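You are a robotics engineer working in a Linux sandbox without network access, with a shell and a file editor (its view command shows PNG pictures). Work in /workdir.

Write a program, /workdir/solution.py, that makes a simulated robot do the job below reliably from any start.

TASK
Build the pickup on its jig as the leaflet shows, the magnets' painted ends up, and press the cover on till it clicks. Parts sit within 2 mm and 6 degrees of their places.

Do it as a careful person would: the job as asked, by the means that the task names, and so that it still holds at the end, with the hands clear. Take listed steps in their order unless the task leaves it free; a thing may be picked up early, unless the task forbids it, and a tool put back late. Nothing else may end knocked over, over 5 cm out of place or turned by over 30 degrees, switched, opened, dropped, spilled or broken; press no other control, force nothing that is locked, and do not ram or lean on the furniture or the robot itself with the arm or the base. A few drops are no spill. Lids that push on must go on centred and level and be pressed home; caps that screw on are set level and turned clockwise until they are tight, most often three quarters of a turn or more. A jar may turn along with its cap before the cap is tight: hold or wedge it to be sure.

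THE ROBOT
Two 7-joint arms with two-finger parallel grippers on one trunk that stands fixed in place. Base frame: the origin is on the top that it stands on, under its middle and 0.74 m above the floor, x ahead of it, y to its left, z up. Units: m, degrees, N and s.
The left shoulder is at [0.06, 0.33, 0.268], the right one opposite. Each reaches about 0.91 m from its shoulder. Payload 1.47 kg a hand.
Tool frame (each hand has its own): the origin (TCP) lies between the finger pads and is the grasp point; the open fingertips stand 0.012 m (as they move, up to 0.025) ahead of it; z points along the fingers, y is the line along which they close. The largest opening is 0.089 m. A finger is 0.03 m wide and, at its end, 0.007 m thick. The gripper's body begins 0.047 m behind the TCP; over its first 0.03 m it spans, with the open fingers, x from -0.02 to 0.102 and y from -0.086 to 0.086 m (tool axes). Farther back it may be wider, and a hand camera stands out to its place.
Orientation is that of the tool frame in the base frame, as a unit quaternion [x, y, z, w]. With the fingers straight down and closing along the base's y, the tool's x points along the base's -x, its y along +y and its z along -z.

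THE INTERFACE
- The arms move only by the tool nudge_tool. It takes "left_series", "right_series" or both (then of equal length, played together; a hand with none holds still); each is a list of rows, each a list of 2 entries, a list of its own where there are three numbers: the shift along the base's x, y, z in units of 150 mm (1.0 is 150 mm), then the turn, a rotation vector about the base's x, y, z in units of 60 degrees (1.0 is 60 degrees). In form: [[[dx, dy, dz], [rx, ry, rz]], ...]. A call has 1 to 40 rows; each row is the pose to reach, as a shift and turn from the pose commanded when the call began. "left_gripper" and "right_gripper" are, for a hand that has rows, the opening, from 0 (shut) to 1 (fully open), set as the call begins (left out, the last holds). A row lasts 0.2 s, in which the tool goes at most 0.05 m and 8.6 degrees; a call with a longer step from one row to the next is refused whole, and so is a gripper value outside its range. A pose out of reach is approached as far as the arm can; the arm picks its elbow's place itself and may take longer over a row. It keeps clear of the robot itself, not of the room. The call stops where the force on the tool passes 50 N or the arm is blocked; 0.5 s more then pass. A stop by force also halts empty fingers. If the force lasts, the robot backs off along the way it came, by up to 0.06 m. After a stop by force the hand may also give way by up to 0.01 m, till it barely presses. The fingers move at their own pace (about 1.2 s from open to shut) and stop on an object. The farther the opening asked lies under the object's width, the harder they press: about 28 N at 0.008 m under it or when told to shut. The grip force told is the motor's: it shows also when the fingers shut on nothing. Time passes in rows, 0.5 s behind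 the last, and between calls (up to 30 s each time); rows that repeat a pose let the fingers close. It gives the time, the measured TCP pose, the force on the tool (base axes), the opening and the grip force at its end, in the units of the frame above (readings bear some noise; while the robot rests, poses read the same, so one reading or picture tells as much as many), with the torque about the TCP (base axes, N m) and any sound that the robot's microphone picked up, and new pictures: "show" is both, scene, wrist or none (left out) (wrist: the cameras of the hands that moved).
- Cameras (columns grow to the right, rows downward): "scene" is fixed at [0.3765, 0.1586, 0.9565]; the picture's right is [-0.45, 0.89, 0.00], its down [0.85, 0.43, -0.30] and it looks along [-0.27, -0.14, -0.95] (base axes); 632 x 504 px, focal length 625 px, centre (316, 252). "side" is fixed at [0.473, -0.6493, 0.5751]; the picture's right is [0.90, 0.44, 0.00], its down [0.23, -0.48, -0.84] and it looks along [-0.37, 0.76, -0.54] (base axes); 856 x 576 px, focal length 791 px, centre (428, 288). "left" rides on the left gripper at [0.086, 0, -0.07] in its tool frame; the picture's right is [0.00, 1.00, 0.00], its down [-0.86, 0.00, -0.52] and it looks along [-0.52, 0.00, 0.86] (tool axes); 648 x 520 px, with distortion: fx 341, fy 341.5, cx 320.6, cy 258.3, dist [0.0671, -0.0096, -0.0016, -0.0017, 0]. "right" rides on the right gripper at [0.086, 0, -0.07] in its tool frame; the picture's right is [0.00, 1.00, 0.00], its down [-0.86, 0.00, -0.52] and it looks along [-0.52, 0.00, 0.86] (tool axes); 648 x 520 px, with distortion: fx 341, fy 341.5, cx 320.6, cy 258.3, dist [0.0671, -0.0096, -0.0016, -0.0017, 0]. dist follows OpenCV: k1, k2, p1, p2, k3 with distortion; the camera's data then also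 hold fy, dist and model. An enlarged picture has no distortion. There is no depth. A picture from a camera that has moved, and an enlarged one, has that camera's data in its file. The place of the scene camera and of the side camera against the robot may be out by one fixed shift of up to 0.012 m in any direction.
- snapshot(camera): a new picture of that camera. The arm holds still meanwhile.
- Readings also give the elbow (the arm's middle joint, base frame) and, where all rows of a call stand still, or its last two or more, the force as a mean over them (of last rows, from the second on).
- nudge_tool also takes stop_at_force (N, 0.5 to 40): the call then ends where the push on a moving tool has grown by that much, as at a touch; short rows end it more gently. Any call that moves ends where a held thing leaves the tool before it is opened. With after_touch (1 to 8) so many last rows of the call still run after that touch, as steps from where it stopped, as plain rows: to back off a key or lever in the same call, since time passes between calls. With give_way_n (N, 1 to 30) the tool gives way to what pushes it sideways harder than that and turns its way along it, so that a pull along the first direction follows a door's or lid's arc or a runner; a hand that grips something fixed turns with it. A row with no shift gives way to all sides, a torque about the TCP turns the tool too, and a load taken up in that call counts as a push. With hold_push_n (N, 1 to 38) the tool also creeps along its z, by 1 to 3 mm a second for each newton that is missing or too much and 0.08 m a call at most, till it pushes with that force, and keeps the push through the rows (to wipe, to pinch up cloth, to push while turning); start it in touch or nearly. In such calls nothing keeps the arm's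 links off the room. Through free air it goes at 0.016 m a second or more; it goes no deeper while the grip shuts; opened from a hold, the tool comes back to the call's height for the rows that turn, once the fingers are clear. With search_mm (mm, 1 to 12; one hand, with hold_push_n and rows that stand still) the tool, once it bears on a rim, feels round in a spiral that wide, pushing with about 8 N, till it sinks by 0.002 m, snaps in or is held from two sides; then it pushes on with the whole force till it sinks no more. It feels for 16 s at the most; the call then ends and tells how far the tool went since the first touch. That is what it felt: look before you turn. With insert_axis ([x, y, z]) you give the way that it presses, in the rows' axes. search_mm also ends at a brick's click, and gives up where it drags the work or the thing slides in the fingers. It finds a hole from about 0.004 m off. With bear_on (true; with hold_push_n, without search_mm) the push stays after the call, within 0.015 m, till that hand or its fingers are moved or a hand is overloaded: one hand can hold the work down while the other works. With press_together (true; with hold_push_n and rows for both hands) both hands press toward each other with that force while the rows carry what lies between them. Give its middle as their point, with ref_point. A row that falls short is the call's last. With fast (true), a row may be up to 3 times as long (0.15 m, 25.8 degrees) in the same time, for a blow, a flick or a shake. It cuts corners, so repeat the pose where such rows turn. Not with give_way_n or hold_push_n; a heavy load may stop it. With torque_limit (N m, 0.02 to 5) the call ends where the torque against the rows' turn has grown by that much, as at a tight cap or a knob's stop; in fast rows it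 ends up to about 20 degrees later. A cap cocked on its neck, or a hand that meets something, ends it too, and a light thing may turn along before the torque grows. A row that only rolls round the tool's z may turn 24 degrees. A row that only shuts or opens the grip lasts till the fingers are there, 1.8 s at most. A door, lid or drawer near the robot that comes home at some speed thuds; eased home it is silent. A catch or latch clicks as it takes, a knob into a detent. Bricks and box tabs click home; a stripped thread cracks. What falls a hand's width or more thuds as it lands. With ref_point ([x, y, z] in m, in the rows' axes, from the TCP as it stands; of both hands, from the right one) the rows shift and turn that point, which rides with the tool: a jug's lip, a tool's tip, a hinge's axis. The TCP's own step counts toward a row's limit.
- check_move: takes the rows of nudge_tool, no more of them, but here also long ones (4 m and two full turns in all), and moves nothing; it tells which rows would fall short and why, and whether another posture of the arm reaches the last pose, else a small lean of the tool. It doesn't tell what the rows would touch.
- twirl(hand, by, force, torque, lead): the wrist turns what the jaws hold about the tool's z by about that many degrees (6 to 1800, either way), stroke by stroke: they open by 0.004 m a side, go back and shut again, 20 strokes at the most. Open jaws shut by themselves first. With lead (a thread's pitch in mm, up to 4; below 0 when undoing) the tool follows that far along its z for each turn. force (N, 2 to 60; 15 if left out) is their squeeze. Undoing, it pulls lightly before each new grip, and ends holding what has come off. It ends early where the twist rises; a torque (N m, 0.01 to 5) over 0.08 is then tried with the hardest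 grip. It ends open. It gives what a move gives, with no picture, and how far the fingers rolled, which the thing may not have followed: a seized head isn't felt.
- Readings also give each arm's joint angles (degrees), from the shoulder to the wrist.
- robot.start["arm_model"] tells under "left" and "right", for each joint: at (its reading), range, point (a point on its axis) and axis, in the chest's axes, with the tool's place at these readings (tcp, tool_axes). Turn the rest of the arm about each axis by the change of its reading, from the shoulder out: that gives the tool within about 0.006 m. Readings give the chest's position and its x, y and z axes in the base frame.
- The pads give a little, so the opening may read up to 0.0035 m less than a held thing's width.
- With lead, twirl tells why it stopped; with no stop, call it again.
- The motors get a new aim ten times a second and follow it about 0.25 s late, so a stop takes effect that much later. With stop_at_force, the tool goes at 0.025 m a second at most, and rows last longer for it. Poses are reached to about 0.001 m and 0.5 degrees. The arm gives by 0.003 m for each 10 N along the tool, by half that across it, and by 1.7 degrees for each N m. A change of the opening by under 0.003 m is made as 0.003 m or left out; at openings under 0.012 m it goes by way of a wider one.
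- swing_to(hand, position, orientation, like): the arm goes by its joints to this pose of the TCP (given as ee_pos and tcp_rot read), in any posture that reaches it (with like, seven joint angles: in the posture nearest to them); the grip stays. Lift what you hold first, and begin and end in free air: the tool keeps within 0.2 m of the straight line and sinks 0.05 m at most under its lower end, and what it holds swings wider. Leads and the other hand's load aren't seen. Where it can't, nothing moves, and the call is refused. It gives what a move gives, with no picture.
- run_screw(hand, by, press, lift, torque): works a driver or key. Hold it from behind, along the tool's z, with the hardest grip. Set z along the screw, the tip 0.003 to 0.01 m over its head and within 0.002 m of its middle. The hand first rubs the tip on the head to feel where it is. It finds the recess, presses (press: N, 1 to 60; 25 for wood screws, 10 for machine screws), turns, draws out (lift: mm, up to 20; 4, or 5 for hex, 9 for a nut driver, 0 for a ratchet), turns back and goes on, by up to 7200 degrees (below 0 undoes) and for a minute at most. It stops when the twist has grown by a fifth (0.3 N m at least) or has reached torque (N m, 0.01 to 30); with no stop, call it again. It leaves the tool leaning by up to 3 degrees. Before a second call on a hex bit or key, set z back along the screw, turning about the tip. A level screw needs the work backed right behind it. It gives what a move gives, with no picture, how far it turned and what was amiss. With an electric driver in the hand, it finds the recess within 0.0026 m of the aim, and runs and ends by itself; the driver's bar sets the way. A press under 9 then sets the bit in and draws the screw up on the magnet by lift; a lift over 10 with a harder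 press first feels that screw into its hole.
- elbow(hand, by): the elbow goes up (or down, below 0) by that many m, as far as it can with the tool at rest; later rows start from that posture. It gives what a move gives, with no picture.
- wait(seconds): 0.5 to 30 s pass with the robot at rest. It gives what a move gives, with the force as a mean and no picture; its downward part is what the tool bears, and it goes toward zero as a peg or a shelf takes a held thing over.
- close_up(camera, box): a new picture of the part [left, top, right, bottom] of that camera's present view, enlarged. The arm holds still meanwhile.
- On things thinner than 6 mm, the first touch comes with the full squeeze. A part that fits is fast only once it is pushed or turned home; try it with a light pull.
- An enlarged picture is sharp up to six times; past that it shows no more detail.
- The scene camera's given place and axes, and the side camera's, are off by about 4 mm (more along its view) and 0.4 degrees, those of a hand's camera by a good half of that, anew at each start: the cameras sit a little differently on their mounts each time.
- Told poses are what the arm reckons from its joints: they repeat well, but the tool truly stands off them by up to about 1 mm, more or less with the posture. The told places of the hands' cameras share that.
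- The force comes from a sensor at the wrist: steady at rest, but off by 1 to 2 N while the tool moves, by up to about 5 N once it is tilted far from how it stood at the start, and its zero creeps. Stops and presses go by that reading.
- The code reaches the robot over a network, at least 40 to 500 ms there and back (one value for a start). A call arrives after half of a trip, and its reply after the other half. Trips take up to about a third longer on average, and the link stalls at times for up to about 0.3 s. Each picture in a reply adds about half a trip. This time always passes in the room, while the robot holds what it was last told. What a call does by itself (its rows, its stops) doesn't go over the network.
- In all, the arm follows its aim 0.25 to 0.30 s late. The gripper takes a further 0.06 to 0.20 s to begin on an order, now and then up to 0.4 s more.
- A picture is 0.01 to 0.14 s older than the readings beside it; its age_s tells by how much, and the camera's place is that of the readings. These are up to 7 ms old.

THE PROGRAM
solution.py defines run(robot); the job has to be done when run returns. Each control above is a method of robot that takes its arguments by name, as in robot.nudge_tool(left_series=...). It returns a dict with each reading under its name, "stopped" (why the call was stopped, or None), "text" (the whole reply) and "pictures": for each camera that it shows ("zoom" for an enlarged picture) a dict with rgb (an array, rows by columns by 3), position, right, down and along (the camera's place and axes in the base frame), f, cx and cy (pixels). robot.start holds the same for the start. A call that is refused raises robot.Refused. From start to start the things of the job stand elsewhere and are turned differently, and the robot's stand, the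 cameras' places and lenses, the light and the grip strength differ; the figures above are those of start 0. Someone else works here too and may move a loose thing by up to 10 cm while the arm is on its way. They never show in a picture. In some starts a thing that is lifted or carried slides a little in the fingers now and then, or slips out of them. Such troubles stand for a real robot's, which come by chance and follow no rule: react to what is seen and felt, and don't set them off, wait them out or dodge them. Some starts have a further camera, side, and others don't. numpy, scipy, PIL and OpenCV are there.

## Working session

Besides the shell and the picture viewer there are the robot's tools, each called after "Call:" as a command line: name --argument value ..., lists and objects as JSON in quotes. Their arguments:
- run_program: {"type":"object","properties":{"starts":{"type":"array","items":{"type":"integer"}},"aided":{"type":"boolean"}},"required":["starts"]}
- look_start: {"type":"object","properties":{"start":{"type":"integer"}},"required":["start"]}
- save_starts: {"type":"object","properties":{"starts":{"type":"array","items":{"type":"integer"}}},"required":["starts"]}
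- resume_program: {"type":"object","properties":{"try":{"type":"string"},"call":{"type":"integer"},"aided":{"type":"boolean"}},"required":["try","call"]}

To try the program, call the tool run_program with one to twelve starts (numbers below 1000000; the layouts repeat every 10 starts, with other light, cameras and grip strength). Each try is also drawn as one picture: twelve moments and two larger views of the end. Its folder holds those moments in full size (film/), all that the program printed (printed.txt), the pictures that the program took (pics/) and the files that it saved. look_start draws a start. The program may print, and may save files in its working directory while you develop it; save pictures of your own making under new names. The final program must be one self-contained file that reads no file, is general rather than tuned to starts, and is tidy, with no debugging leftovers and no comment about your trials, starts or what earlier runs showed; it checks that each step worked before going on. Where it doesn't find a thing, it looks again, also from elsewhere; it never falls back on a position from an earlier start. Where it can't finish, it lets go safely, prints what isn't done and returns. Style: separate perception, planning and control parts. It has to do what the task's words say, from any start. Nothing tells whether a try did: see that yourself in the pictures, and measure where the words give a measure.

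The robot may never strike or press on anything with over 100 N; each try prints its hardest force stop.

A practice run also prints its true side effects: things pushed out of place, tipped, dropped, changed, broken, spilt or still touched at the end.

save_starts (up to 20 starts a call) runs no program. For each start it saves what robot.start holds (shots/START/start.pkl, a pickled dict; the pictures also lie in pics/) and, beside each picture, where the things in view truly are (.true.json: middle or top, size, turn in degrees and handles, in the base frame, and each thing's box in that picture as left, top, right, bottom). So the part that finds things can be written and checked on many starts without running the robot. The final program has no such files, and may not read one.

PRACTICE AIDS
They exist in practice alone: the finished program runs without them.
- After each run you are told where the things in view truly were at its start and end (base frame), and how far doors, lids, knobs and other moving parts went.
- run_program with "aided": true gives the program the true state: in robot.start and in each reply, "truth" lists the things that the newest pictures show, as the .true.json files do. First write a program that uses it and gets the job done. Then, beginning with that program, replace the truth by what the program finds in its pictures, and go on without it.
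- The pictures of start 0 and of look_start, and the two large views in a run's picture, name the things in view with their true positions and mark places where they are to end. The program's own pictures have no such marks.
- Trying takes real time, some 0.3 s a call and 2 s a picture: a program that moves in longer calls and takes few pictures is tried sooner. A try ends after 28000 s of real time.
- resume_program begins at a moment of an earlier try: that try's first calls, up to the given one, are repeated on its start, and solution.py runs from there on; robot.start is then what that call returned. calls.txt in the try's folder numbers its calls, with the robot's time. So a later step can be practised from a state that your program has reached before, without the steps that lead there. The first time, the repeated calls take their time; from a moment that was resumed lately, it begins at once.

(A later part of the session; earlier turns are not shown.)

```bash
cd /workdir && cat src/c_see3.py src/d_arm.py
```

```text
# ======================================================================================
# Perception: what is known to be on the table
# ======================================================================================

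class Bench:
    """The things that stand or lie about, and the steps that are built on the jig."""

    def __init__(self):
        self.things, self.built = [], []

    def all(self, *shapes):
        return [thing for thing in self.things if thing.shape in shapes]

    def one(self, shape):
        return best_of(self.all(shape))

    def knows(self, *shapes):
        return all(any(thing.support > 0 for thing in self.all(shape)) for shape in shapes)

    def swap(self, old, new):
        self.things = [thing for thing in self.things if thing not in old] + new

    def seated(self, step):
        return Thing(step.shape, self.one(JIG).pose @ step.seat)

    def assembly(self):
        return [self.seated(step) for step in self.built] if self.all(JIG) else []

    def solids(self, *without):
        return solids_of(thing for thing in self.things + self.assembly() if thing not in without)

    def ground(self):
        """The things on which a loose part may rest."""
        return self.all(*FIXTURES) + [part for part in self.assembly() if part.shape not in MAGNETS]

    def solids_near(self, thing):
        return [solid for solid in self.solids(thing) if solid.distance(thing.middle) < 80]

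    def wanted(self):
        """The shapes of the parts that are still to be built, one for each."""
        return [step.shape for step in STEPS if step not in self.built]

    def locate(self, shape, view):
        """Looks all over a view for a fixture or a larger part. The jig keeps its front once that is known."""
        if shape in PARTS:
            return find_part(shape, view)
        return find_fixture(shape, view, heading(self.one(JIG).pose[:3, 0]) if shape is JIG and self.built else None)

    def is_real(self, thing, view):
        """Whether a thing shows well in a view, the right way up, and is no picture on the leaflet."""
        printed = any(solid.hides(view.at_height(thing.middle, 0)[None], view.eye)[0] for solid in solids_of(self.all(LEAFLET)))
        return thing.support > thing.shape.proof and thing.merit > 0.58 and not thing.lies and not printed

    def search(self, shapes, view):
        """Looks for the fixtures, or for those of the larger parts that are still to be built."""
        for shape in shapes:
            found = self.locate(shape, view) if shape in FIXTURES or shape in self.wanted() else None
            if found and self.is_real(found, view):
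                self.swap(self.all(shape), [best_of(self.all(shape) + [found])])

    def review(self, view):
        """Brings the things that a view shows up to date."""
        for thing in self.all(*FIXTURES) + self.all(*PARTS):
            if view.frames(thing.corners).mean() > 0.3:
                found = refit(thing, view, self.solids_near(thing), 0.0 if thing.shape in FIXTURES else None)
                if found.support < thing.shape.proof + 0.05:
                    found = best_of([found, self.locate(thing.shape, view)])
                if self.is_real(found, view):
                    self.swap([thing], [grounded(found, view, self.ground())])
        found = [find_magnet(shape, spot, [view], self.ground()) for shape in MAGNETS for spot in self.spots(shape, view)]
        found = [magnet for magnet in found if magnet and magnet.support > 0.3]
        stale = [magnet for magnet in self.all(*MAGNETS) if self.should_show(magnet, view)
                 or any(np.linalg.norm(magnet.cap - new.cap) < 10 for new in found if new.shape is magnet.shape)]
        self.swap(stale, found)

    def spots(self, shape, view):
        """The dots of a magnet's paint in a view, but for those that are printed or belong to the pickup."""
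        blinds = solids_of(self.all(LEAFLET) + [part for part in self.assembly() if part.shape in MAGNETS])
        return [spot for spot in cap_spots(shape, view)
                if not any(solid.hides(view.at_height(spot, 0)[None], view.eye, 3.0)[0] for solid in blinds)]

    def should_show(self, magnet, view):
        around = magnet.cap + np.c_[circle(12, corners=8), np.zeros(8)]
        return view.shows(around, self.solids_near(magnet)).all()

    def measure(self, thing, views):
        """A thing as a close view and some wider ones show it; None if they don't."""
        if thing.shape in MAGNETS:
            spots = [spot for spot in self.spots(thing.shape, views[0])
                     if np.linalg.norm(views[0].at_height(spot, thing.cap[2]) - thing.cap) < 8]
            found = best_of(filter(None, (find_magnet(thing.shape, spot, views, self.ground()) for spot in spots)))
        else:
            found = fit(thing, views, LOOSE, 2.0)
        return found if found and found.support > 0.45 else None

    def candidates(self, step):
        """The things that may serve for a step. One that was left on the jig goes first, as it is in the way."""
        things, base = self.all(step.shape), self.one(JIG).solids[0]
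        return [thing for thing in things if base.distance((*thing.middle[:2], 0)) <= 0] or things

    def nearest(self, shape, point, within):
        near = [thing for thing in self.all(shape) if np.linalg.norm(thing.middle - point) < within]
        return min(near, key=lambda thing: np.linalg.norm(thing.middle - point), default=None)

    def base(self):
        """The thing by which the assembly is best sighted, and its pose in the jig's frame."""
        return (self.seated(STEPS[1]), STEPS[1].seat) if STEPS[1] in self.built else (self.one(JIG), np.eye(4))

    def sight_assembly(self, view, others, surely):
        """Takes the jig's pose from a near view; if it is known surely, it is only trimmed. False if it is not there."""
        jig, (base, seat) = self.one(JIG), self.base()
        others = others + solids_of(part for part in self.assembly() if part.shape is not base.shape)
        found = fit(base, [view], (1, 1, 1, 0.1, 0.1, 0.5), 1.2, others)
        in_sight = found.sight > 0.25
        if in_sight and not surely:
            found = refit(base, view, others, seat[2, 3])
        if found.support > 0.5:
            self.swap([jig], [replace(found, shape=JIG, pose=found.pose @ inverse(seat))])
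        elif in_sight:
            self.swap([jig], [replace(jig, support=0.0)])
        return self.knows(JIG)

    def lift_of(self, step, view):
        """How far a part stands above its seat; None if the view doesn't show it there."""
        seated = self.seated(step)
        others = solids_of(part for part in self.assembly() if step.shape is not COVER or part.shape in MAGNETS)
        found = max((fit(Thing(step.shape, raised(seated.pose, lift)), [view], (0.3, 0.3, 3, 2, 2, 0.5), 1.2, others)
                     for lift in np.arange(0, step.caught + 2, 2.0)), key=lambda part: part.support)
        return float(gap(seated.pose, found.pose)[2]) if found.support > 0.5 else None


# ======================================================================================
# Planning: the robot's shape and reach
# ======================================================================================

def beads(start, end, radius, spacing=28.0):
    """Spheres (x, y, z, radius) strung from one point to another."""
    count = int(np.ceil(np.linalg.norm(np.subtract(end, start)) / spacing)) + 1
    return np.c_[np.linspace(start, end, count), np.full(count, float(radius))]


@cache
def hand_spheres(opening):
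    """The gripper without its fingertips, with the camera, in the tool frame."""
    w = opening / 2
    parts = [beads((0, 0, -150), (0, 0, -120), 40), beads((40, 0, -112), (88, 0, -82), 11, 15),
             beads((99, -4, -78), (99, 4, -78), 21), beads((-42, -13, -107), (-42, 13, -107), 17),
             beads((-42, -13, -92), (-42, 13, -92), 17)]
    for s in (-1, 1):
        parts += [beads((0, 20 * s, -110), (0, 26 * s, -72), 31),
                  beads((0, 48 * s, -66), (0, (w + 24) * s, tip_reach(opening) - 58), 17, 18),
                  beads((0, (w + 9) * s, tip_reach(opening) - 42), (0, (w + 4) * s, tip_reach(opening) - 28), 12, 14)]
    return np.vstack(parts)


LOAD_SPHERE = np.array([0.0, 0, 10, 45])
KEEP_OFF = np.array([[0.0, 0, 0, 52], [0, 0, -53, 74]])  # the room that the robot's control wants round a hand


class Arm:
    """Kinematics of one arm. Postures are arrays of seven joint angles, singly or in stacks."""

    UPPER = np.array([52.5, 0.0, 293.0])
    FORE = np.array([-77.5, 0.0, 342.5])
    WRIST_TO_TCP = np.array([-76.0, 0.0, 246.8])
    FLIP = np.diag([-1.0, -1.0, 1.0])
    LINKS = ((0, (0, 0, -240), (0, 0, -20), 46), (1, (0, -5, 0), (0, 30, 0), 51),
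             (2, (0, 78, 0), (0, 74, 107), 49), (2, (0, 45, 122), (0, 0, 132), 47), (2, (0, 0, 160), (0, 0, 200), 45),
             (3, (15, 0, 230), (52, 0, 293), 47), (4, (0, -72, 0), (-70, -72, 95), 46),
             (4, (-77, -40, 110), (-77, 0, 100), 45), (4, (-77, 0, 130), (-77, 0, 190), 43),
             (5, (0, -20, -130), (0, -58, -90), 38), (5, (0, -60, -60), (0, -50, 0), 40),
             (6, (0, 25, 0), (-76, 0, 0), 44), (6, (-76, 0, 25), (-76, 0, 80), 41))

    def __init__(self, start, hand):
        model = start["arm_model"][hand]
        chest = np.array(start["chest axes"]).T
        self.shoulder = 1000 * (chest @ model["point"][0] + start["chest position"])
        self.side = float(np.sign(model["axis"][0][2]))
        self.signs = np.array([self.side, 1.0] * 3 + [self.side])
        self.limits = np.array(model["range"])
        strings = [(link, beads(a, b, r) * [1, self.side, 1, 1]) for link, a, b, r in self.LINKS]
        self.link_of = np.concatenate([np.full(len(s), link) for link, s in strings])
        self.link_spheres = np.vstack([s for _, s in strings])

    def frames(self, postures):
        """Rotations and origins of the foot, the six links and the tool."""
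        q = np.atleast_2d(postures) * self.signs
        R = [np.tile(np.eye(3), (len(q), 1, 1))]
        for i, axis in enumerate("zyzyzyz"):
            R.append(R[-1] @ spin(axis, q[:, i]))
        R[7] = R[7] @ self.FLIP
        shoulder = np.tile(self.shoulder, (len(q), 1))
        elbow = shoulder + R[3] @ self.UPPER
        wrist = elbow + R[4] @ self.FORE
        origins = [shoulder] * 4 + [elbow, wrist, wrist, wrist + R[6] @ self.WRIST_TO_TCP]
        return np.stack(R, 1), np.stack(origins, 1)

    def tool(self, posture):
        R, origins = self.frames(posture)
        return rigid(origins[0, 7], R[0, 7])

    def on_tool(self, postures, points):
        R, origins = self.frames(postures)
        return origins[:, 7, None] + points @ R[:, 7].transpose(0, 2, 1)

    def spheres(self, postures, opening, loaded=False):
        """Centres, radii and link numbers of the spheres that enclose the arm, the hand (7) and, if asked, its load."""
        hand = np.vstack([hand_spheres(opening)] + [LOAD_SPHERE] * loaded)
        local = np.vstack([self.link_spheres, hand])
        link = np.r_[self.link_of, np.full(len(hand), 7)]
        R, origins = self.frames(postures)
        return origins[:, link] + np.einsum("nsij,sj->nsi", R[:, link], local[:, :3]), local[:, 3], link

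    def margin(self, postures):
        """How far the nearest joint is from the end of its range."""
        return np.minimum(postures - self.limits[:, 0], self.limits[:, 1] - postures).min(-1)

    def postures(self, T, step=4.0):
        """All postures within range that reach a tool pose, for evenly spaced angles of the last joint."""
        q7 = np.arange(self.limits[6, 0] + 1, self.limits[6, 1], step)
        R6 = T[:3, :3] @ self.FLIP @ spin("z", -q7)
        reach = T[:3, 3] - R6 @ self.WRIST_TO_TCP - self.shoulder
        a, b = np.linalg.norm(self.UPPER), np.linalg.norm(self.FORE)
        cosine = ((reach ** 2).sum(1) - a * a - b * b) / (2 * a * b)
        q4 = angle_between(self.UPPER, self.FORE) + np.degrees(np.arccos(np.clip(cosine, -1, 1)))
        in_forearm = spin("y", -q4) @ self.UPPER + self.FORE
        pitch_axis = R6[:, :, 1]
        across = reach - (reach * pitch_axis).sum(1, keepdims=True) * pitch_axis
        share = in_forearm[:, 2] / np.maximum(np.linalg.norm(across, axis=1), 1e-9)
        ok = (np.abs(cosine) < 1) & (np.abs(share) < 1)
        found = []
        for wrist_way, shoulder_way in itertools.product((1, -1), repeat=2):
            rest = wrist_way * np.sqrt(np.maximum(1 - share ** 2, 0))
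            z = share[:, None] * unit(across) + rest[:, None] * np.cross(pitch_axis, unit(across))
            x = unit((reach - in_forearm[:, 2:] * z) * np.sign(in_forearm[:, :1]))
            R4 = np.stack([x, np.cross(z, x), z], 2)
            S, W, s = R4 @ spin("y", -q4), R4.transpose(0, 2, 1) @ R6, shoulder_way
            angles = np.degrees([np.arctan2(s * S[:, 1, 2], s * S[:, 0, 2]), s * np.arccos(np.clip(S[:, 2, 2], -1, 1)),
                                 np.arctan2(s * S[:, 2, 1], -s * S[:, 2, 0]), np.radians(q4),
                                 np.arctan2(-W[:, 0, 1], W[:, 1, 1]), np.arctan2(-W[:, 2, 0], W[:, 2, 2]),
                                 np.radians(q7)])
            found.append(angles.T[ok] * self.signs)
        found = np.vstack(found)
        return found[self.margin(found) > 0]

    def follow(self, posture, T):
        """The posture that the arm drifts into on a straight move to a tool pose, or None if it cannot."""
        q = np.array(posture, float)
        for _ in range(60):
            R, origins = (a[0] for a in self.frames(q))
            error = gap(rigid(origins[7], R[7]), T)
            size = max(np.linalg.norm(error[:3]) / 15, np.linalg.norm(error[3:]) / 6)
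            if size < 0.01:
                return q
            axes = np.array([R[i + 1][:, 1 if i % 2 else 2] for i in range(7)]) * self.signs[:, None]
            J = np.vstack([np.radians(np.cross(axes, origins[7] - origins[1:])).T, axes.T])
            q = q + J.T @ np.linalg.solve(J @ J.T + 1e-3 * np.eye(6), error / max(size, 1))
            if self.margin(q) < 0:
                return None
        return None
```

```bash
cd /workdir && cat src/e_plan.py src/f_control.py
```

```text
# ======================================================================================
# Planning: which hand takes a thing, how, in which posture and by which way
# ======================================================================================

TRUNK = [Solid(circle(46), 0, 92), Solid(rectangle(186, 50, x=-22), 92, 112),
         Solid(circle(20), 0, 700, rigid((-15, 0, 110), spin("y", -14)))]
# What the cameras don't look at stays out of bounds: the room beyond the bench, and the neighbours' places.
OUT_OF_BOUNDS = [Solid(rectangle(400, 3000, x=x), 0, 2000) for x in (-460, 810)]
OUT_OF_BOUNDS += [Solid(rectangle(3000, 800, y=y), 0, 300) for y in (-1060, 1060)]
OUT_OF_BOUNDS += [Solid(rectangle(3000, 400, y=y), 0, 2000) for y in (-1080, 1080)]
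UNSEEN_ROWS = [Solid(rectangle(600, 3000, x=x), 0, 280) for x in (-400, 620)]  # where tall things may stand
PARKED = np.array([90.0, -30, 0, 40, 0, 110, 0])
DETOUR_COST = 1000.0  # of a grasp that only serves to set a part down somewhere else
CARRY_FLOOR = 56.0  # no part of a travelling hand or its load comes lower


def back_row(jig, leaflet):
    """Whatever may stand along the back of the table: from the leaflet's middle on, or nearer if that was not seen."""
    return [Solid(rectangle(3000, 600, y=300 + (350 if leaflet else 165)), 0, 300, jig.pose)]


def other_hand(hand):
    return HANDS[1 - HANDS.index(hand)]


@cache
def finger_points(width, opening):
    """Points that fill the room that the fingertips take up as they close from an opening to a width."""
    across = np.linspace(width / 2, opening / 2 + 7, 4)
    blades = list(itertools.product(np.linspace(-15, 15, 11), across, (0, -6, -12, -19, -26)))
    bosses = list(itertools.product((-8, -3, 3, 8), [opening / 2 + 13], (-8, -14, -20, -26)))
    points = np.array(blades + bosses) + [0, 0, tip_reach(width)]
    return np.vstack([points, points * [1, -1, 1]])


def shortfall(value, wanted):
    return np.maximum(wanted - value, 0)


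def spheres_apart(centres, radii, other_centres, other_radii):
    """The least gap between two sets of spheres, for each of a stack."""
    squares = ((centres ** 2).sum(2)[:, :, None] + (other_centres ** 2).sum(2)[:, None]
               - 2 * centres @ other_centres.transpose(0, 2, 1))
    return (np.sqrt(np.maximum(squares, 0)) - radii[:, None] - other_radii).min((1, 2))


def between(start, goal, step):
    """Postures on the straight way from one to another."""
    return np.linspace(start, goal, int(np.abs(goal - start).max() / step) + 2)


@dataclass(eq=False)
class Option:
    """A pose in which a hand could do a piece of work, and the shift that takes it clear of the work."""
    hand: str
    tool: np.ndarray
    cost: float
    jaws: tuple = (40.0, 40.0)  # the openings between which the fingers move there
    way_out: tuple = (0, 0, 0)
    thing: Thing = None
    grasp: Grasp = None
    posture: np.ndarray = None  # the arm's, while it hovers above

    @property
    def close(self):
        return shifted(self.tool, self.way_out)

    @property
    def hover(self):
        return hovering(self.close)


def viewpoints(centre, distance, yaws, mounts):
    """Options for looking at a point past the fingers, the more nearly from above the better."""
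    options = []
    for hand, yaw, lean in itertools.product(HANDS, yaws, (-16, -34, 2, -48)):
        R = fingers_down(yaw, lean)
        eye = centre - distance * R @ spin("y", -16) @ UP
        options.append(Option(hand, rigid(eye - R @ mounts[hand][:3, 3], R), 1.5 * abs(lean + 16)))
    return options


def hovering(tool):
    """The pose above a tool pose at which the hand is free to travel."""
    spheres = np.vstack([hand_spheres(40.0), LOAD_SPHERE])
    return raised(tool, max(CARRY_FLOOR + 10 - (carried(tool, spheres[:, :3])[:, 2] - spheres[:, 3]).min(), 0))


class Planner:
    """Ranks poses and postures by their distance from the robot itself, its limits and the room, and finds ways."""

    def __init__(self, start):
        self.arms = {hand: Arm(start, hand) for hand in HANDS}
        self.columns = [Solid(circle(46, *arm.shoulder[:2], corners=32), 0, arm.shoulder[2] + 46) for arm in self.arms.values()]
        self.chance = np.random.default_rng(0)
        self.shunned = []  # options that came to nothing

    def keep_off(self, centres):
        """How far the hand's keep-off spheres are from the arms' columns."""
        return np.min([(column.distance(centres) - KEEP_OFF[:, 3]).min(-1) for column in self.columns], 0)

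    def hand_cost(self, tool, jaws, room):
        """The cost of a tool pose's nearness to things; infinite if the hand would touch one."""
        tips, spheres = carried(tool, finger_points(*jaws)), hand_spheres(jaws[1])
        centres, radii = carried(tool, spheres[:, :3]), spheres[:, 3]
        keep_off = self.keep_off(carried(tool, KEEP_OFF[:, :3]))
        if keep_off < 0 or tips[:, 2].min() < 0.2:
            return np.inf
        finger_room, hand_room = 99.0, (centres[:, 2] - radii).min()
        for solid in room + TRUNK:
            distance = solid.distance(tool[:3, 3])
            if distance < 70:
                finger_room = min(finger_room, solid.distance(tips).min())
            if distance < 200:
                hand_room = min(hand_room, (solid.distance(centres) - radii).min())
            if finger_room < 0.2 or hand_room < 0:
                return np.inf
        return 1.5 * shortfall(finger_room, 5) ** 2 + 2 * shortfall(hand_room, 15) + 0.4 * shortfall(keep_off, 15) ** 2

    def robot_room(self, hand, centres, radii, link, idle):
        """How near each of a stack of arms comes to itself, to the other arm in the posture idle, and to the trunk."""
        own = np.min([spheres_apart(centres[:, link == k], radii[link == k], centres[:, link <= k - 3], radii[link <= k - 3])
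                      for k in (5, 6, 7)], 0)
        centres, radii = centres[:, link >= 3], radii[link >= 3]
        other = spheres_apart(centres, radii, *self.arms[other_hand(hand)].spheres(idle, 40.0)[:2])
        trunk = np.min([(solid.distance(centres) - radii).min(1) for solid in TRUNK], 0)
        return np.column_stack([own, other, trunk])

    def posture_costs(self, hand, postures, opening, room):
        arm = self.arms[hand]
        centres, radii, link = arm.spheres(postures, opening)
        robot = self.robot_room(hand, centres, radii, link, PARKED).min(1)
        centres, radii = centres[:, (link >= 2) & (link < 7)], radii[(link >= 2) & (link < 7)]
        lowest = (centres[..., 2] - radii).min(1)
        clear = np.min([lowest] + [(solid.distance(centres) - radii).min(1) for solid in room if solid.high > lowest.min() - 50], 0)
        margin, elbow, wrist = arm.margin(postures), postures[:, 3], np.abs(postures[:, 5])
        costs = (0.03 * shortfall(robot, 50) ** 2 + 0.03 * shortfall(clear, 50) ** 2 + 0.1 * shortfall(margin, 25) ** 2
                 + 0.05 * shortfall(elbow, 65) ** 2 + 0.05 * shortfall(wrist, 25) ** 2
                 + 0.04 * np.abs(postures[:, [2, 4]]).sum(1))
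        return np.where((robot > 3) & (clear > 8) & (margin > 3) & (elbow > 32), costs, np.inf)

    def ranked(self, options, now, room):
        """Yields the options that the robot can take up, each with a posture, the cheaper ones first.

        now: the present posture of each arm; a long way from there counts against an option.
        """
        order, unknown = itertools.count(), 16  # what is put on an option's cost till its posture is known
        queue = [(option.cost + unknown, next(order), False, option) for option in options]
        heapq.heapify(queue)
        while queue:
            _, _, is_clear, option = heapq.heappop(queue)
            if option.posture is not None:
                yield from filter(None, [self.confirmed(option, room)])
            elif not is_clear:
                cost = option.cost + self.hand_cost(option.tool, option.jaws, room) + 40 * self.failures_like(option)
                if np.isfinite(cost):
                    heapq.heappush(queue, (cost + unknown, next(order), True, replace(option, cost=cost)))
            else:
                for cost, posture in self.best_postures(option, now[option.hand], room):
                    heapq.heappush(queue, (cost, next(order), True, replace(option, cost=cost, posture=posture)))

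    def confirmed(self, option, room):
        """An option with the posture in which the arm hovers above it; None if it can't go straight down from there."""
        poses = option.tool, option.hover
        postures = [self.arms[option.hand].follow(option.posture, pose) for pose in poses]
        if any(posture is None for posture in postures):
            return None
        cost = (sum(self.hand_cost(pose, option.jaws, room) for pose in poses)
                + self.posture_costs(option.hand, np.array(postures), option.jaws[1], room).sum())
        return replace(option, posture=postures[1]) if np.isfinite(cost) else None

    def failures_like(self, option):
        gaps = [gap(failed.tool, option.tool) for failed in self.shunned if failed.hand == option.hand]
        return sum(np.linalg.norm(way[:3]) < 25 and np.linalg.norm(way[3:]) < 20 for way in gaps)

    def best_postures(self, option, now, room):
        """Yields (cost, posture) for a few unlike postures that reach an option's pose."""
        postures = self.arms[option.hand].postures(option.tool, 6.0)
        if len(postures):
            way = np.abs(postures - now)
            costs = option.cost + 0.015 * way.sum(1) + 12 * (way.max(1) > 35)
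            costs += self.posture_costs(option.hand, postures, option.jaws[1], room)
            for _ in range(3):
                best = costs.argmin()
                if np.isfinite(costs[best]):
                    yield costs[best], postures[best]
                costs[np.abs(postures - postures[best]).max(1) < 40] = np.inf

    def resting_places(self, thing, room):
        """Yields (pose, cost) for places to set a thing down: where it was, and on the bare table near there."""
        x, y, _ = thing.pose[:3, 3]
        level = thing.pose if thing.lies else flat(x, y, 0, heading(thing.pose[:3, 0]))
        level = raised(level, -Thing(thing.shape, level).corners[:, 2].min())
        yield thing.pose, 150
        for distance, direction in itertools.product((30, 50, 75), range(0, 360, 30)):
            pose = shifted(level, distance * level_direction(direction))
            corners = Thing(thing.shape, pose).corners
            free = min(solid.distance(corners).min() - (80 if solid in TRUNK + self.columns else 0)
                       for solid in room + TRUNK + self.columns)
            if free > 3:
                yield pose, distance / 5 + 3 * shortfall(free, 30)

    def leeway(self, hand, postures, opening, room, idle):
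        """For each posture: the room to the robot's own parts, to each tall thing, and to the floor of travel."""
        centres, radii, link = self.arms[hand].spheres(postures, opening, loaded=True)
        moving = link >= 2
        return np.column_stack([self.robot_room(hand, centres, radii, link, idle), self.keep_off(self.arms[hand].on_tool(postures, KEEP_OFF[:, :3])),
                                *[(solid.distance(centres[:, moving]) - radii[moving]).min(1) for solid in room if solid.high > 60],
                                (centres[:, moving, 2] - radii[moving]).min(1) - CARRY_FLOOR])

    def route(self, hand, start, goal, opening, room, idle, berth):
        """Postures that lead from one to another by straight joint moves with a wide berth, or None."""
        ends = self.leeway(hand, np.array([start, goal]), opening, room, idle).min(0)
        wanted = np.minimum(ends - 2, berth * np.r_[25, 100, 35, np.full(len(ends) - 4, 25), 0])

        def clear_share(a, b):
            clear = (self.leeway(hand, between(a, b, 2.5), opening, room, idle) >= wanted).all(1)
            return 1.0 if clear.all() else max(clear.argmin() - 1, 0) / len(clear)

        path = [start, goal] if clear_share(start, goal) == 1 else self.explore(hand, start, goal, clear_share)
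        if path is None:
            return None
        route = [start]
        while len(path) > 1:
            farthest = next(k for k in range(len(path) - 1, 0, -1) if k == 1 or clear_share(path[0], path[k]) == 1)
            route.append(path[farthest])
            path = path[farthest:]
        return [leg for a, b in zip(route, route[1:]) for leg in self.legs(hand, a, b)]

    def explore(self, hand, start, goal, clear_share):
        """Grows a tree of clear moves from either end until the two meet."""
        limits = self.arms[hand].limits + [8, -8]
        trees = [[[start]], [[goal]]]

        def grow(tree, towards):
            branch = min(tree, key=lambda path: np.abs(path[-1] - towards)[:6].sum())
            share = clear_share(branch[-1], towards)
            tree.append(branch + [branch[-1] + share * (towards - branch[-1])])
            return tree[-1], share == 1

        for turn in range(300):
            centre = start + self.chance.random() * (goal - start)
            sample = np.clip(centre + self.chance.normal(0, 20 + turn / 4, 7), *limits.T)
            ours, _ = grow(trees[turn % 2], sample)
            theirs, met = grow(trees[1 - turn % 2], ours[-1])
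            if met:
                return (ours + theirs[-2::-1])[::-1 if turn % 2 else 1]
        return None

    def legs(self, hand, start, goal):
        """A joint move cut into pieces, in each of which the tool keeps near a straight line."""
        for count in range(1, 9):
            postures = np.linspace(start, goal, 2 * count + 1)
            points = self.arms[hand].frames(postures)[1][:, 7]
            bulge = np.linalg.norm(points[1::2] - (points[:-1:2] + points[2::2]) / 2, axis=1)
            if bulge.max() < 60 and np.abs(goal - start)[:6].max() < 90 * count:
                break
        return list(postures[2::2])


# ======================================================================================
# Control: the arms and their cameras
# ======================================================================================

class Hands:
    """The two arms, driven by poses. Keeps the latest readings and the poses last commanded."""

    FULL_OPENING = 88.9

    def __init__(self, robot):
        self.robot, self.readings = robot, dict(robot.start)
        self.aims = {hand: self.tool(hand) for hand in HANDS}
        self.clicks = 0

    def call(self, control, **arguments):
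        try:
            reply = getattr(self.robot, control)(**arguments)
        except self.robot.Refused as refusal:
            raise Refusal(f"the robot refused a move: {refusal}") from refusal
        self.readings.update(reply)
        self.clicks += any(line.startswith("heard") and ("snap" in line or "click" in line) for line in reply["text"].splitlines())
        return reply

    def tool(self, hand):
        R = Rotation.from_quat(self.readings[hand + "_tcp_rot"]).as_matrix()
        return rigid(1000 * np.array(self.readings[hand + "_ee_pos"]), R)

    def posture(self, hand):
        return np.array(self.readings[hand + "_joint angles"], float)

    def postures(self):
        return {hand: self.posture(hand) for hand in HANDS}

    def opening(self, hand):
        return 1000 * self.readings[hand + "_grip_width"]

    def nudge(self, hand, pose, step, opening=None, **feel):
        """Plays the rows of a straight move to a pose; feel holds nudge_tool's arguments for touching and pushing."""
        way = gap(self.aims[hand], pose)
        count = int(np.ceil(max(np.linalg.norm(way[:3]) / step, np.linalg.norm(way[3:]) / 6, 1)))
        rows = np.linspace(0, way / np.repeat([150, 60], 3), min(count, 40) + 1)[1:]
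        arguments = {hand + "_series": rows.reshape(-1, 2, 3).tolist()}
        if opening is not None:
            arguments[hand + "_gripper"] = min(opening / self.FULL_OPENING, 1.0)
        reply = self.call("nudge_tool", **arguments, **feel)
        arrived = not reply["stopped"] and np.linalg.norm(gap(pose, self.tool(hand))[:3]) < 3
        self.aims[hand] = pose if arrived else self.tool(hand)
        return reply

    def move(self, hand, pose, opening=None, step=25.0):
        """Moves straight through free air."""
        for _ in range(2):
            reply = self.nudge(hand, pose, step, opening)
            if reply["stopped"]:
                raise Trouble(reply["stopped"])
            if self.aims[hand] is pose:
                return
        raise Trouble(f"the {hand} hand fell short of its pose")

    def set_opening(self, hand, opening):
        self.nudge(hand, self.aims[hand], 1.0, opening)

    def feel_towards(self, hand, pose, force):
        """Moves slowly to a pose, or till the push has grown by a force."""
        start = self.aims[hand]
        reply = self.nudge(hand, pose, 2.0, stop_at_force=force)
        if "row's line" in (reply["stopped"] or ""):
            way = unit(gap(start, pose)[:3])
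            self.aims[hand] = shifted(start, way * (gap(start, self.tool(hand))[:3] @ way))
        return reply

    def feel_for_hole(self, hand, force, width):
        """Presses down and feels round in a spiral till the held thing sinks in."""
        self.nudge(hand, self.aims[hand], 1.0, hold_push_n=force, search_mm=width, insert_axis=[0, 0, -1])
        self.aims[hand] = self.tool(hand)

    def line_up(self, hand, pose, shifts, point=np.eye(4)):
        """Nears a pose by way of some shifts from it, trimming off how far a point of the tool stays beside its way.

        Gives the pose to command in order to reach the one wanted.
        """
        aim = pose @ point
        for shift in shifts:
            self.move(hand, shifted(aim, shift) @ inverse(point), step=12.0)
            error = gap(self.tool(hand) @ point, shifted(pose @ point, shift))
            error[:3] -= unit(shift) * (unit(shift) @ error[:3])
            trim = twist(0.7 * error)
            aim = rigid(aim[:3, 3] + trim[:3, 3], trim[:3, :3] @ aim[:3, :3])
        return aim @ inverse(point)

    def swing(self, hand, pose, posture):
        """Goes by the joints to a pose."""
        reply = self.call("swing_to", hand=hand, position=(pose[:3, 3] / 1000).tolist(), like=posture.tolist(),
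                          orientation=Rotation.from_matrix(pose[:3, :3]).as_quat().tolist())
        self.aims[hand] = self.tool(hand) if reply["stopped"] else pose
        if reply["stopped"]:
            raise Trouble(reply["stopped"])


class Eyes:
    """The cameras on the hands."""

    def __init__(self, hands):
        self.hands = hands
        self.lenses = hands.robot.start["pictures"]
        self.mounts = {hand: inverse(hands.tool(hand)) @ camera_pose(self.lenses[hand]) for hand in HANDS}
        self.trued = set()

    def box(self, hand, points):
        """The part of a hand camera's picture that frames some points."""
        lens = self.lenses[hand]
        size = np.array(lens["rgb"].shape[1::-1])
        p = carried(inverse(self.hands.tool(hand) @ self.mounts[hand]), points)
        pixels = np.clip([lens["cx"], lens["cy"]] + lens["f"] * p[:, :2] / np.maximum(p[:, 2:], 1), 0, size)
        half = size / 2 * max((np.ptp(pixels, axis=0) / size).max(), 1 / 6)
        middle = np.clip((pixels.min(0) + pixels.max(0)) / 2, half, size - half)
        return [int(round(v)) for v in np.r_[middle - half, middle + half]]

    def view(self, hand, points):
        """An enlarged view of some points."""
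        picture = self.hands.call("close_up", camera=hand, box=self.box(hand, points))["pictures"]["zoom"]
        tool = self.hands.tool(hand)
        fingers = Thing(finger_shape(self.hands.opening(hand)), tool)
        return View(picture, tool @ self.mounts[hand], fingers.solids + TRUNK)

    def view_round(self, hand, centre, radius):
        return self.view(hand, centre + np.c_[circle(radius), np.zeros(16)])

    def true_up(self, hand):
        """Measures, once, how a camera sits on its empty hand."""
        if hand not in self.trued:
            self.hands.set_opening(hand, 40)
            tool = self.hands.tool(hand)
            view = self.view(hand, carried(tool, [(18, -42, 28), (18, 42, 28), (-16, -42, -12), (-16, 42, -12)]))
            view.blinds = []
            mount = true_mount(view, tool, self.hands.opening(hand))
            if mount is not None:
                self.mounts[hand] = mount
                self.trued.add(hand)
```

```bash
cd /workdir && cat dev_tail.py sn.py lg.sh mk.sh sub.py t24.py; ls runs | tail -20
```

```text
import pickle as _pickle, time as _time, traceback as _tb, functools as _ft
np.set_printoptions(precision=1, suppress=True, linewidth=200)
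_LOG = open('log.txt', 'w'); _R = [None]; _SNAP = []
def _log(*a):
    r = _R[0]; print(f'[{len(r.log):3d} {r.t:5.0f}]', *a, file=_LOG, flush=True)
class _Rec:
    def __init__(s, robot):
        s.r, s.start, s.Refused, s.log, s.t0, s.t, s.truth = robot, robot.start, robot.Refused, [], _time.time(), 0, {}
    def __getattr__(s, name):
        def f(**kw):
            try: r = getattr(s.r, name)(**kw)
            except s.r.Refused as e:
                s.log.append((name, kw, 'Refused: ' + str(e))); _log('   REFUSED', name, str(e)[:200]); raise
            s.log.append((name, kw, r)); s.t = r.get('t', s.t)
            if name == 'close_up':
                s.truth = r.get('truth', []); _log('   picture', kw['camera'])
            else:
                h = kw.get('hand') or ('left' if 'left_series' in kw else 'right')
                extra = [l for l in r['text'].split('\n') if not l.startswith(('left_', 'right_', 'chest', 't:', 'left joints', 'right joints'))]
                q = np.array(r[h + '_joint angles'])
                _log('  ', name[:5], h[0], np.array(r[h + '_ee_pos']) * 1e3, 'w', round(r[h + '_grip_width'] * 1e3, 1), 'F', np.array(r[h + '_force']), q.round().astype(int),
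                     ('dq %.0f' % np.abs(q - kw['like']).max()) if 'like' in kw else '', *[f'{k}={v}' for k, v in kw.items() if k in ('stop_at_force', 'search_mm')], ' | '.join(extra)[:170])
            return r
        return f
_NAME = {PLATE: 'copper base plate', BOBBIN: 'wound bobbin', COVER: 'pickup cover', JIG: 'pickup jig', RACK: 'magnet rack', BOARD: 'pickup parts board', RED_MAGNET: 'red-tipped pole magnet', BLUE_MAGNET: 'blue-tipped pole magnet', LEAFLET: 'pickup leaflet'}
def _s(t):
    if isinstance(t, Thing):
        s = f'<{t.shape.name[:6]} {t.pose[:3, 3]} y{heading(t.pose[:3, 0]):.0f} t{t.tilt:.1f} s{t.support:.2f}/{t.sight:.2f}'
        c = t.middle if t.shape not in (PLATE, BOBBIN) else t.middle - 4 * t.pose[:3, 1]
        cand = [x for x in _R[0].truth if x['name'] == _NAME.get(t.shape) and 'centre' in x]
        if cand and t.shape is not LEAFLET:
            x = min(cand, key=lambda x: np.linalg.norm(np.array(x['centre']) * 1e3 - c)); e = c - np.array(x['centre']) * 1e3
            if np.linalg.norm(e) < 30: s += f" err{e} tt{x.get('tilt')}"
        return s + '>'
    if isinstance(t, Option):
        return f'<opt {t.hand} c{t.cost:.0f} {t.tool[:3, 3]} lean{angle_between(t.tool[:3, 2], -UP):.0f} yaw{heading(t.tool[:3, 0]):.0f} g{t.grasp.cost if t.grasp else 0:.0f} {None if t.posture is None else t.posture.round().astype(int)}>'
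    if isinstance(t, Step): return t.name
    if isinstance(t, list): return '[' + ' '.join(_s(x) for x in t) + ']'
    if isinstance(t, np.ndarray): return str(t[:3, 3] if t.shape == (4, 4) else t)
    return str(t)
def _wrap(owner, name, show=lambda a, r: _s(r)):
    f = owner[name] if isinstance(owner, dict) else getattr(owner, name)
    def g(*a, **k):
        t0 = _time.process_time(); r = f(*a, **k); _log(name, show(a, r), f'({_time.process_time() - t0:.1f}s)'); return r
    owner.__setitem__(name, g) if isinstance(owner, dict) else setattr(owner, name, g)
def _snap(tag, view, things): _SNAP.append((len(_R[0].log), tag, view.pose, [(t.shape.name, t.pose) for t in things if t]))
def _things(a, r): _snap('review', a[1], a[0].things); return '\n      '.join([''] + [_s(t) for t in a[0].things if a[1].frames(t.middle)])
_wrap(Bench, 'review', _things)
_wrap(Bench, 'measure', lambda a, r: (_snap('measure', a[2][0], [r]), _s(r))[1])
_wrap(Bench, 'sight_assembly', lambda a, r: (_snap('jig', a[1], [a[0].one(JIG)] + a[0].assembly()), f'{r} {_s(a[0].one(JIG))}')[1])
_wrap(Bench, 'lift_of')
_wrap(globals(), 'find_held', lambda a, r: (_snap('held', a[3], [r]), f'{_s(r)} moved {gap(a[2], inverse(a[1]) @ r.pose)}')[1])
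_wrap(globals(), 'true_mount', lambda a, r: None if r is None else gap(inverse(a[1]) @ a[0].pose, r))
_wrap(Job, 'plan_pick'); _wrap(Job, 'follow_up'); _wrap(Job, 'press'); _wrap(Job, 'insert', lambda a, r: f'search={a[3]} lift {r:.1f}'); _wrap(Job, 'set_aside'); _wrap(Job, 'look_closer'); _wrap(Job, 'find_leaflet', lambda a, r: _s(a[0].bench.all(LEAFLET)))
_wrap(Planner, 'route', lambda a, r: r and len(r)); _wrap(Planner, 'explore', lambda a, r: r and len(r))
_wrap(Job, 'build', lambda a, r: '=========== done ' + a[1].name)
_print = print
def print(*a, **k):
    if not k: _print(f'[{len(_R[0].log)}]', *a); _log('!!!!', *a)
    else: _print(*a, **k)
_run = run
def run(robot):
    rec = _R[0] = _Rec(robot)
    try: _run(rec)
    except Exception: print(_tb.format_exc())
    print('real', round(_time.time() - rec.t0), 'cpu', round(_time.process_time()), 'sim', rec.t)
    _pickle.dump((robot.start, rec.log), open('rec.pkl', 'wb')); _pickle.dump(_SNAP, open('snap.pkl', 'wb'))
exec(open('/workdir/lib.py').read())
SH={s.name:s for s in (JIG,RACK,BOARD,LEAFLET,PLATE,BOBBIN,COVER,*MAGNETS)}
class Run:
    def __init__(s,run):
        s.dir=glob.glob(f'/workdir/runs/{run}*')[0]; s.S,s.L=pickle.load(open(s.dir+'/rec.pkl','rb')); s.N=pickle.load(open(s.dir+'/snap.pkl','rb'))
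    def readings(s,k):
        R=dict(s.S)
        for n,kw,r in s.L[:k]:
            if isinstance(r,dict): R.update(r)
        return R
    def view(s,k):
        n,kw,r=s.L[k-1]; assert n=='close_up',n; h=kw['camera']; R=s.readings(k); T=tool_of(R,h); w=1000*R[h+'_grip_width']
        pic=r['pictures']['zoom']; p0=camera_pose(pic)
        poses=[x[2] for x in s.N if x[0]>=k and np.linalg.norm(x[2][:3,3]-p0[:3,3])<12]
        v=View(pic,poses[0] if poses else p0,Thing(finger_shape(w),T).solids+TRUNK); v.tool=T; v.truth=r.get('truth'); return v
    def things(s,k,tag=None): return [Thing(SH[n],p) for x in s.N if x[0]==k and (tag is None or x[1]==tag) for n,p in x[3]]
if __name__=='__main__':
    R=Run(sys.argv[1]); ims=[]
    for a in sys.argv[2:]:
        k=int(a.strip('r')); v=R.view(k); im=rgb(v) if 'r' in a else draw(v,R.things(k)); cv2.putText(im,str(k),(5,25),0,0.8,(0,255,255),2); ims.append(im)
    sheet(ims,2 if len(ims)<=4 else 3,1.0 if len(ims)<=4 else 0.8)
#!/bin/bash
# lg.sh run from to [regex to drop]
awk -v a=$2 -v b=$3 '/^\[/{n=substr($0,2,3)+0} n>=a&&n<=b' runs/$1*/log.txt | grep -v -E "picture|route|${4:-zzzz}" | sed -E 's/ +/ /g; s/\[ /[/g; s/ \]/]/g; s/ \([0-9.]+s\)//; s/stopped in row/st/; s/the force on the tool changed by as much as was asked.*/touch/' | cut -c1-190
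cd /workdir; cat src/*.py dev_tail.py > solution.py; python3 -m pyflakes solution.py 2>/dev/null | head; python3 -c "import ast;ast.parse(open('solution.py').read())"
def sub(path, a, b, n=1):
    path='/workdir/src/'+path if '/' not in path else path
    s=open(path).read(); assert a in s, (path, a); open(path,'w').write(s.replace(a,b,n))
# planning over all layouts from true poses
exec(open('t5.py').read().split("if __name__")[0])
class Dummy:
    class Refused(Exception): pass
for i in map(int,sys.argv[1:]):
    V,TT=load(i); S,_=shots(f'runs/016_start{i}/rec.pkl'); r=Dummy(); r.start=S; J=Job(r); B=J.bench
    for x in TT:
        shape={v:k for k,v in NAME.items()}.get(x['name']); c=np.array(x['centre'])*1e3
        if shape in FIXTURES: B.things.append(Thing(shape,flat(c[0],c[1],0,x['yaw'])))
        if shape in MAGNETS:
            if x['tilt']>45:
                found=[find_magnet(shape,s,[v],[]) for v in V[1:6] for s in cap_spots(shape,v) if np.linalg.norm(v.at_height(s,3)-c)<14]
                ax=[f for f in found if f.lies][0].pose[:3,2]; B.things.append(Thing(shape,rigid(c-ax*shape.height/2+[0,0,.1],axes_from(ax,-UP))))
            else: B.things.append(Thing(shape,flat(c[0],c[1],10 if c[2]>15 else 0,90)))
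    jig=B.one(JIG).pose
    for shape in PARTS:
        B.things.append(best_of(grounded(f,v,B.all(*FIXTURES)) for v in V[1:5] for f in [find_part(shape,v)] if not f.lies and f.pose[0,3]>0))
    lf=[x for x in TT if x['name']==NAME[LEAFLET]][0]; c=np.array(lf['centre'])*1e3; B.things.append(Thing(LEAFLET,flat(c[0],c[1],0,lf['yaw'])@rigid((0,-96,0))))
    J.behind=back_row(B.one(JIG),B.one(LEAFLET)); out=[]
    for h in HANDS: J.hands.readings[h+'_joint angles']=PARKED
    for step in STEPS:
        t0=time.time(); o=J.plan_pick(step,B.all(step.shape))
        if o is None: out.append(f'NONE {step.name} {[(t.pose[:3,3].round(),t.lies) for t in B.all(step.shape)]}'); B.built.append(step); continue
        B.swap([o.thing],[]); p=next(J.placings(step,o.hand,o.grasp,inverse(o.grasp.tool)),o); B.built.append(step); J.hands.readings[o.hand+'_joint angles']=p.posture
        ko=J.planner.keep_off(carried(o.tool,KEEP_OFF[:,:3]))
        out.append(f"{step.name[:4]}:{o.hand[0]} c{o.cost:.0f} l{angle_between(o.tool[:3,2],-UP):.0f} g{o.grasp.cost:.0f}"+(f' ko{ko:.0f}' if ko<20 else '')+(f' LYING yaw{heading(p.tool[:3,2]):.0f} {p.posture.round()}' if o.thing.lies else '')+(f' {time.time()-t0:.0f}s' if time.time()-t0>3 else ''))
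    print(i,' | '.join(out))
019_start1
019_start3
019_start4
019_start9
020_start2
021_start0
021_start4
021_start6
021_start7
022_start0
022_start1
022_start14
022_start2
022_start3
022_start5
022_start6
022_start8
023_start12
023_start2
023_start4
```

```bash
cd /workdir && cat t33.py; echo ----; cat lib.py | head -80; echo ---; cat t34.py
```

```text
exec(open('lib.py').read())
from scipy.optimize import least_squares
D,T,W,A=pickle.load(open('q3.pkl','rb')); rng=np.random.default_rng(int(sys.argv[1])); R=T[:,:3,:3]; P=T[:,:3,3]
def model(p,C,K):
    col=p[:4*C].reshape(C,4); h=p[4*C:].reshape(K,5)
    y=h[:,1]+h[:,2]*W[:,None]/2
    base=P[:,None]+h[None,:,0,None]*R[:,None,:,0]+h[None,:,3,None]*R[:,None,:,2]
    c=np.concatenate([base+y[...,None]*R[:,None,:,1],base-y[...,None]*R[:,None,:,1]],1); r=np.r_[h[:,4],h[:,4]]
    d=np.linalg.norm(c[:,:,None]-col[:,:3],axis=3)-col[:,3]-r[:,None]
    return d.min((1,2))
H0=np.array([[97,0,0,-80,43],[0,45,.5,-44,45],[0,3,.8,12,47],[-28,0,0,-80,58],[0,20,.5,-20,50]],float)
for C,K in ((2,4),(3,4),(3,5),(4,5)):
    best=None
    for _ in range(8):
        p0=np.r_[np.c_[rng.normal(0,4,(C,2)),np.sort(rng.uniform(0,200,C)),np.full(C,52)].ravel(),(H0[:K]+rng.normal(0,1,(K,5))*[5,5,.1,8,3]).ravel()]
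        r=least_squares(model,p0,args=(C,K),loss='soft_l1',f_scale=2,max_nfev=50,x_scale=np.r_[np.ones(4*C),np.tile([1,1,.03,1,1],K)])
        if best is None or r.cost<best.cost: best=r
    e=model(best.x,C,K); print(C,K,np.percentile(e,[0,2,10,50,90,98,100]).round(1),best.x[:4*C].reshape(-1,4).round().tolist(),best.x[4*C:].reshape(-1,5).round(1).tolist())
----
import pickle,glob,sys,time
for _f in sorted(glob.glob('/workdir/src/*.py')):
    exec(compile(open(_f).read(),_f,'exec'))
np.set_printoptions(precision=2,suppress=True,linewidth=170)
def rgb(view): return np.clip(np.exp(view.image)-12,0,255).astype('u1')[...,::-1].copy()
def draw(view,things,im=None,col=(0,255,0)):
    im=rgb(view) if im is None else im
    for t in things:
        e=facing_edges(moved_edges(t.shape.edges,t.pose),view.eye,t.solids); e=e[view.shows(e[:,0])]
        for x in view.project(e[:,0]): cv2.circle(im,(int(x[0]*16),int(x[1]*16)),14,col,-1,cv2.LINE_AA,4)
    return im
def sheet(ims,cols=3,scale=0.8,out='/workdir/pics/a.png'):
    ims=[cv2.resize(i,None,fx=scale,fy=scale,interpolation=cv2.INTER_AREA) for i in ims]
    h=max(i.shape[0] for i in ims); w=max(i.shape[1] for i in ims); ims=[np.pad(i,((0,h-i.shape[0]),(0,w-i.shape[1]),(0,0))) for i in ims]
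    while len(ims)%cols: ims.append(ims[0]*0)
    cv2.imwrite(out,np.vstack([np.hstack(ims[i:i+cols]) for i in range(0,len(ims),cols)]))
CAM=rigid((85.5,0,-70.2),Rotation.from_matrix([[0,-0.8563,-0.5165],[1,0,0],[0,-0.5165,0.8563]]).as_matrix())
class Replay:
    """Feeds recorded replies to the program's classes, in order."""
    class Refused(Exception): pass
    def __init__(s,path): s.start,s.log=pickle.load(open(path,'rb')); s.i=0
def tool_of(r,h): return rigid(1000*np.array(r[h+'_ee_pos']),Rotation.from_quat(r[h+'_tcp_rot']).as_matrix())
def shots(path):
    """(hand, picture, tool, opening, truth, index) of every close_up of a record"""
    S,L=pickle.load(open(path,'rb')); out=[]; R=dict(S)
    for i,(n,k,r) in enumerate(L):
        if isinstance(r,dict): R.update(r)
        if n=='close_up' and isinstance(r,dict):
            h=k['camera']; out.append((h,r['pictures']['zoom'],tool_of(R,h),1000*R[h+'_grip_width'],r.get('truth'),i))
    return S,out
def mount0(S,h): return inverse(tool_of(S,h))@camera_pose(S['pictures'][h])
def mkview(shot,mount):
    h,p,T,w=shot[:4]; return View(p,T@mount,Thing(finger_shape(w),T).solids+TRUNK)
---
exec(open('sn.py').read().split("if __name__")[0])
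R=Run('022_start2'); ims=[]
m0=mount0(R.S,'right')
for k in (7,37):
    n,kw,r=R.L[k-1]; rd=R.readings(k); T=tool_of(rd,'right'); w=rd['right_grip_width']*1e3
    v=View(r['pictures']['zoom'],T@m0); sh=finger_shape(w)
    fs=sorted((fit(Thing(sh,T@rigid(s)),[v],(3,3,4,.25,.25,.25),2.5) for s in itertools.product((0,-3.5,3.5),repeat=3)),key=lambda f:-f.merit)
    print(k,w); 
    for f in fs[:12:2]: print('  ',round(f.support,2),gap(m0,inverse(f.pose)@v.pose))
    ims.append(draw(v,[fs[0]]))
for k in (35,37): ims.append(draw(R.view(k),R.things(k)))
sheet(ims,2,1.0)
```

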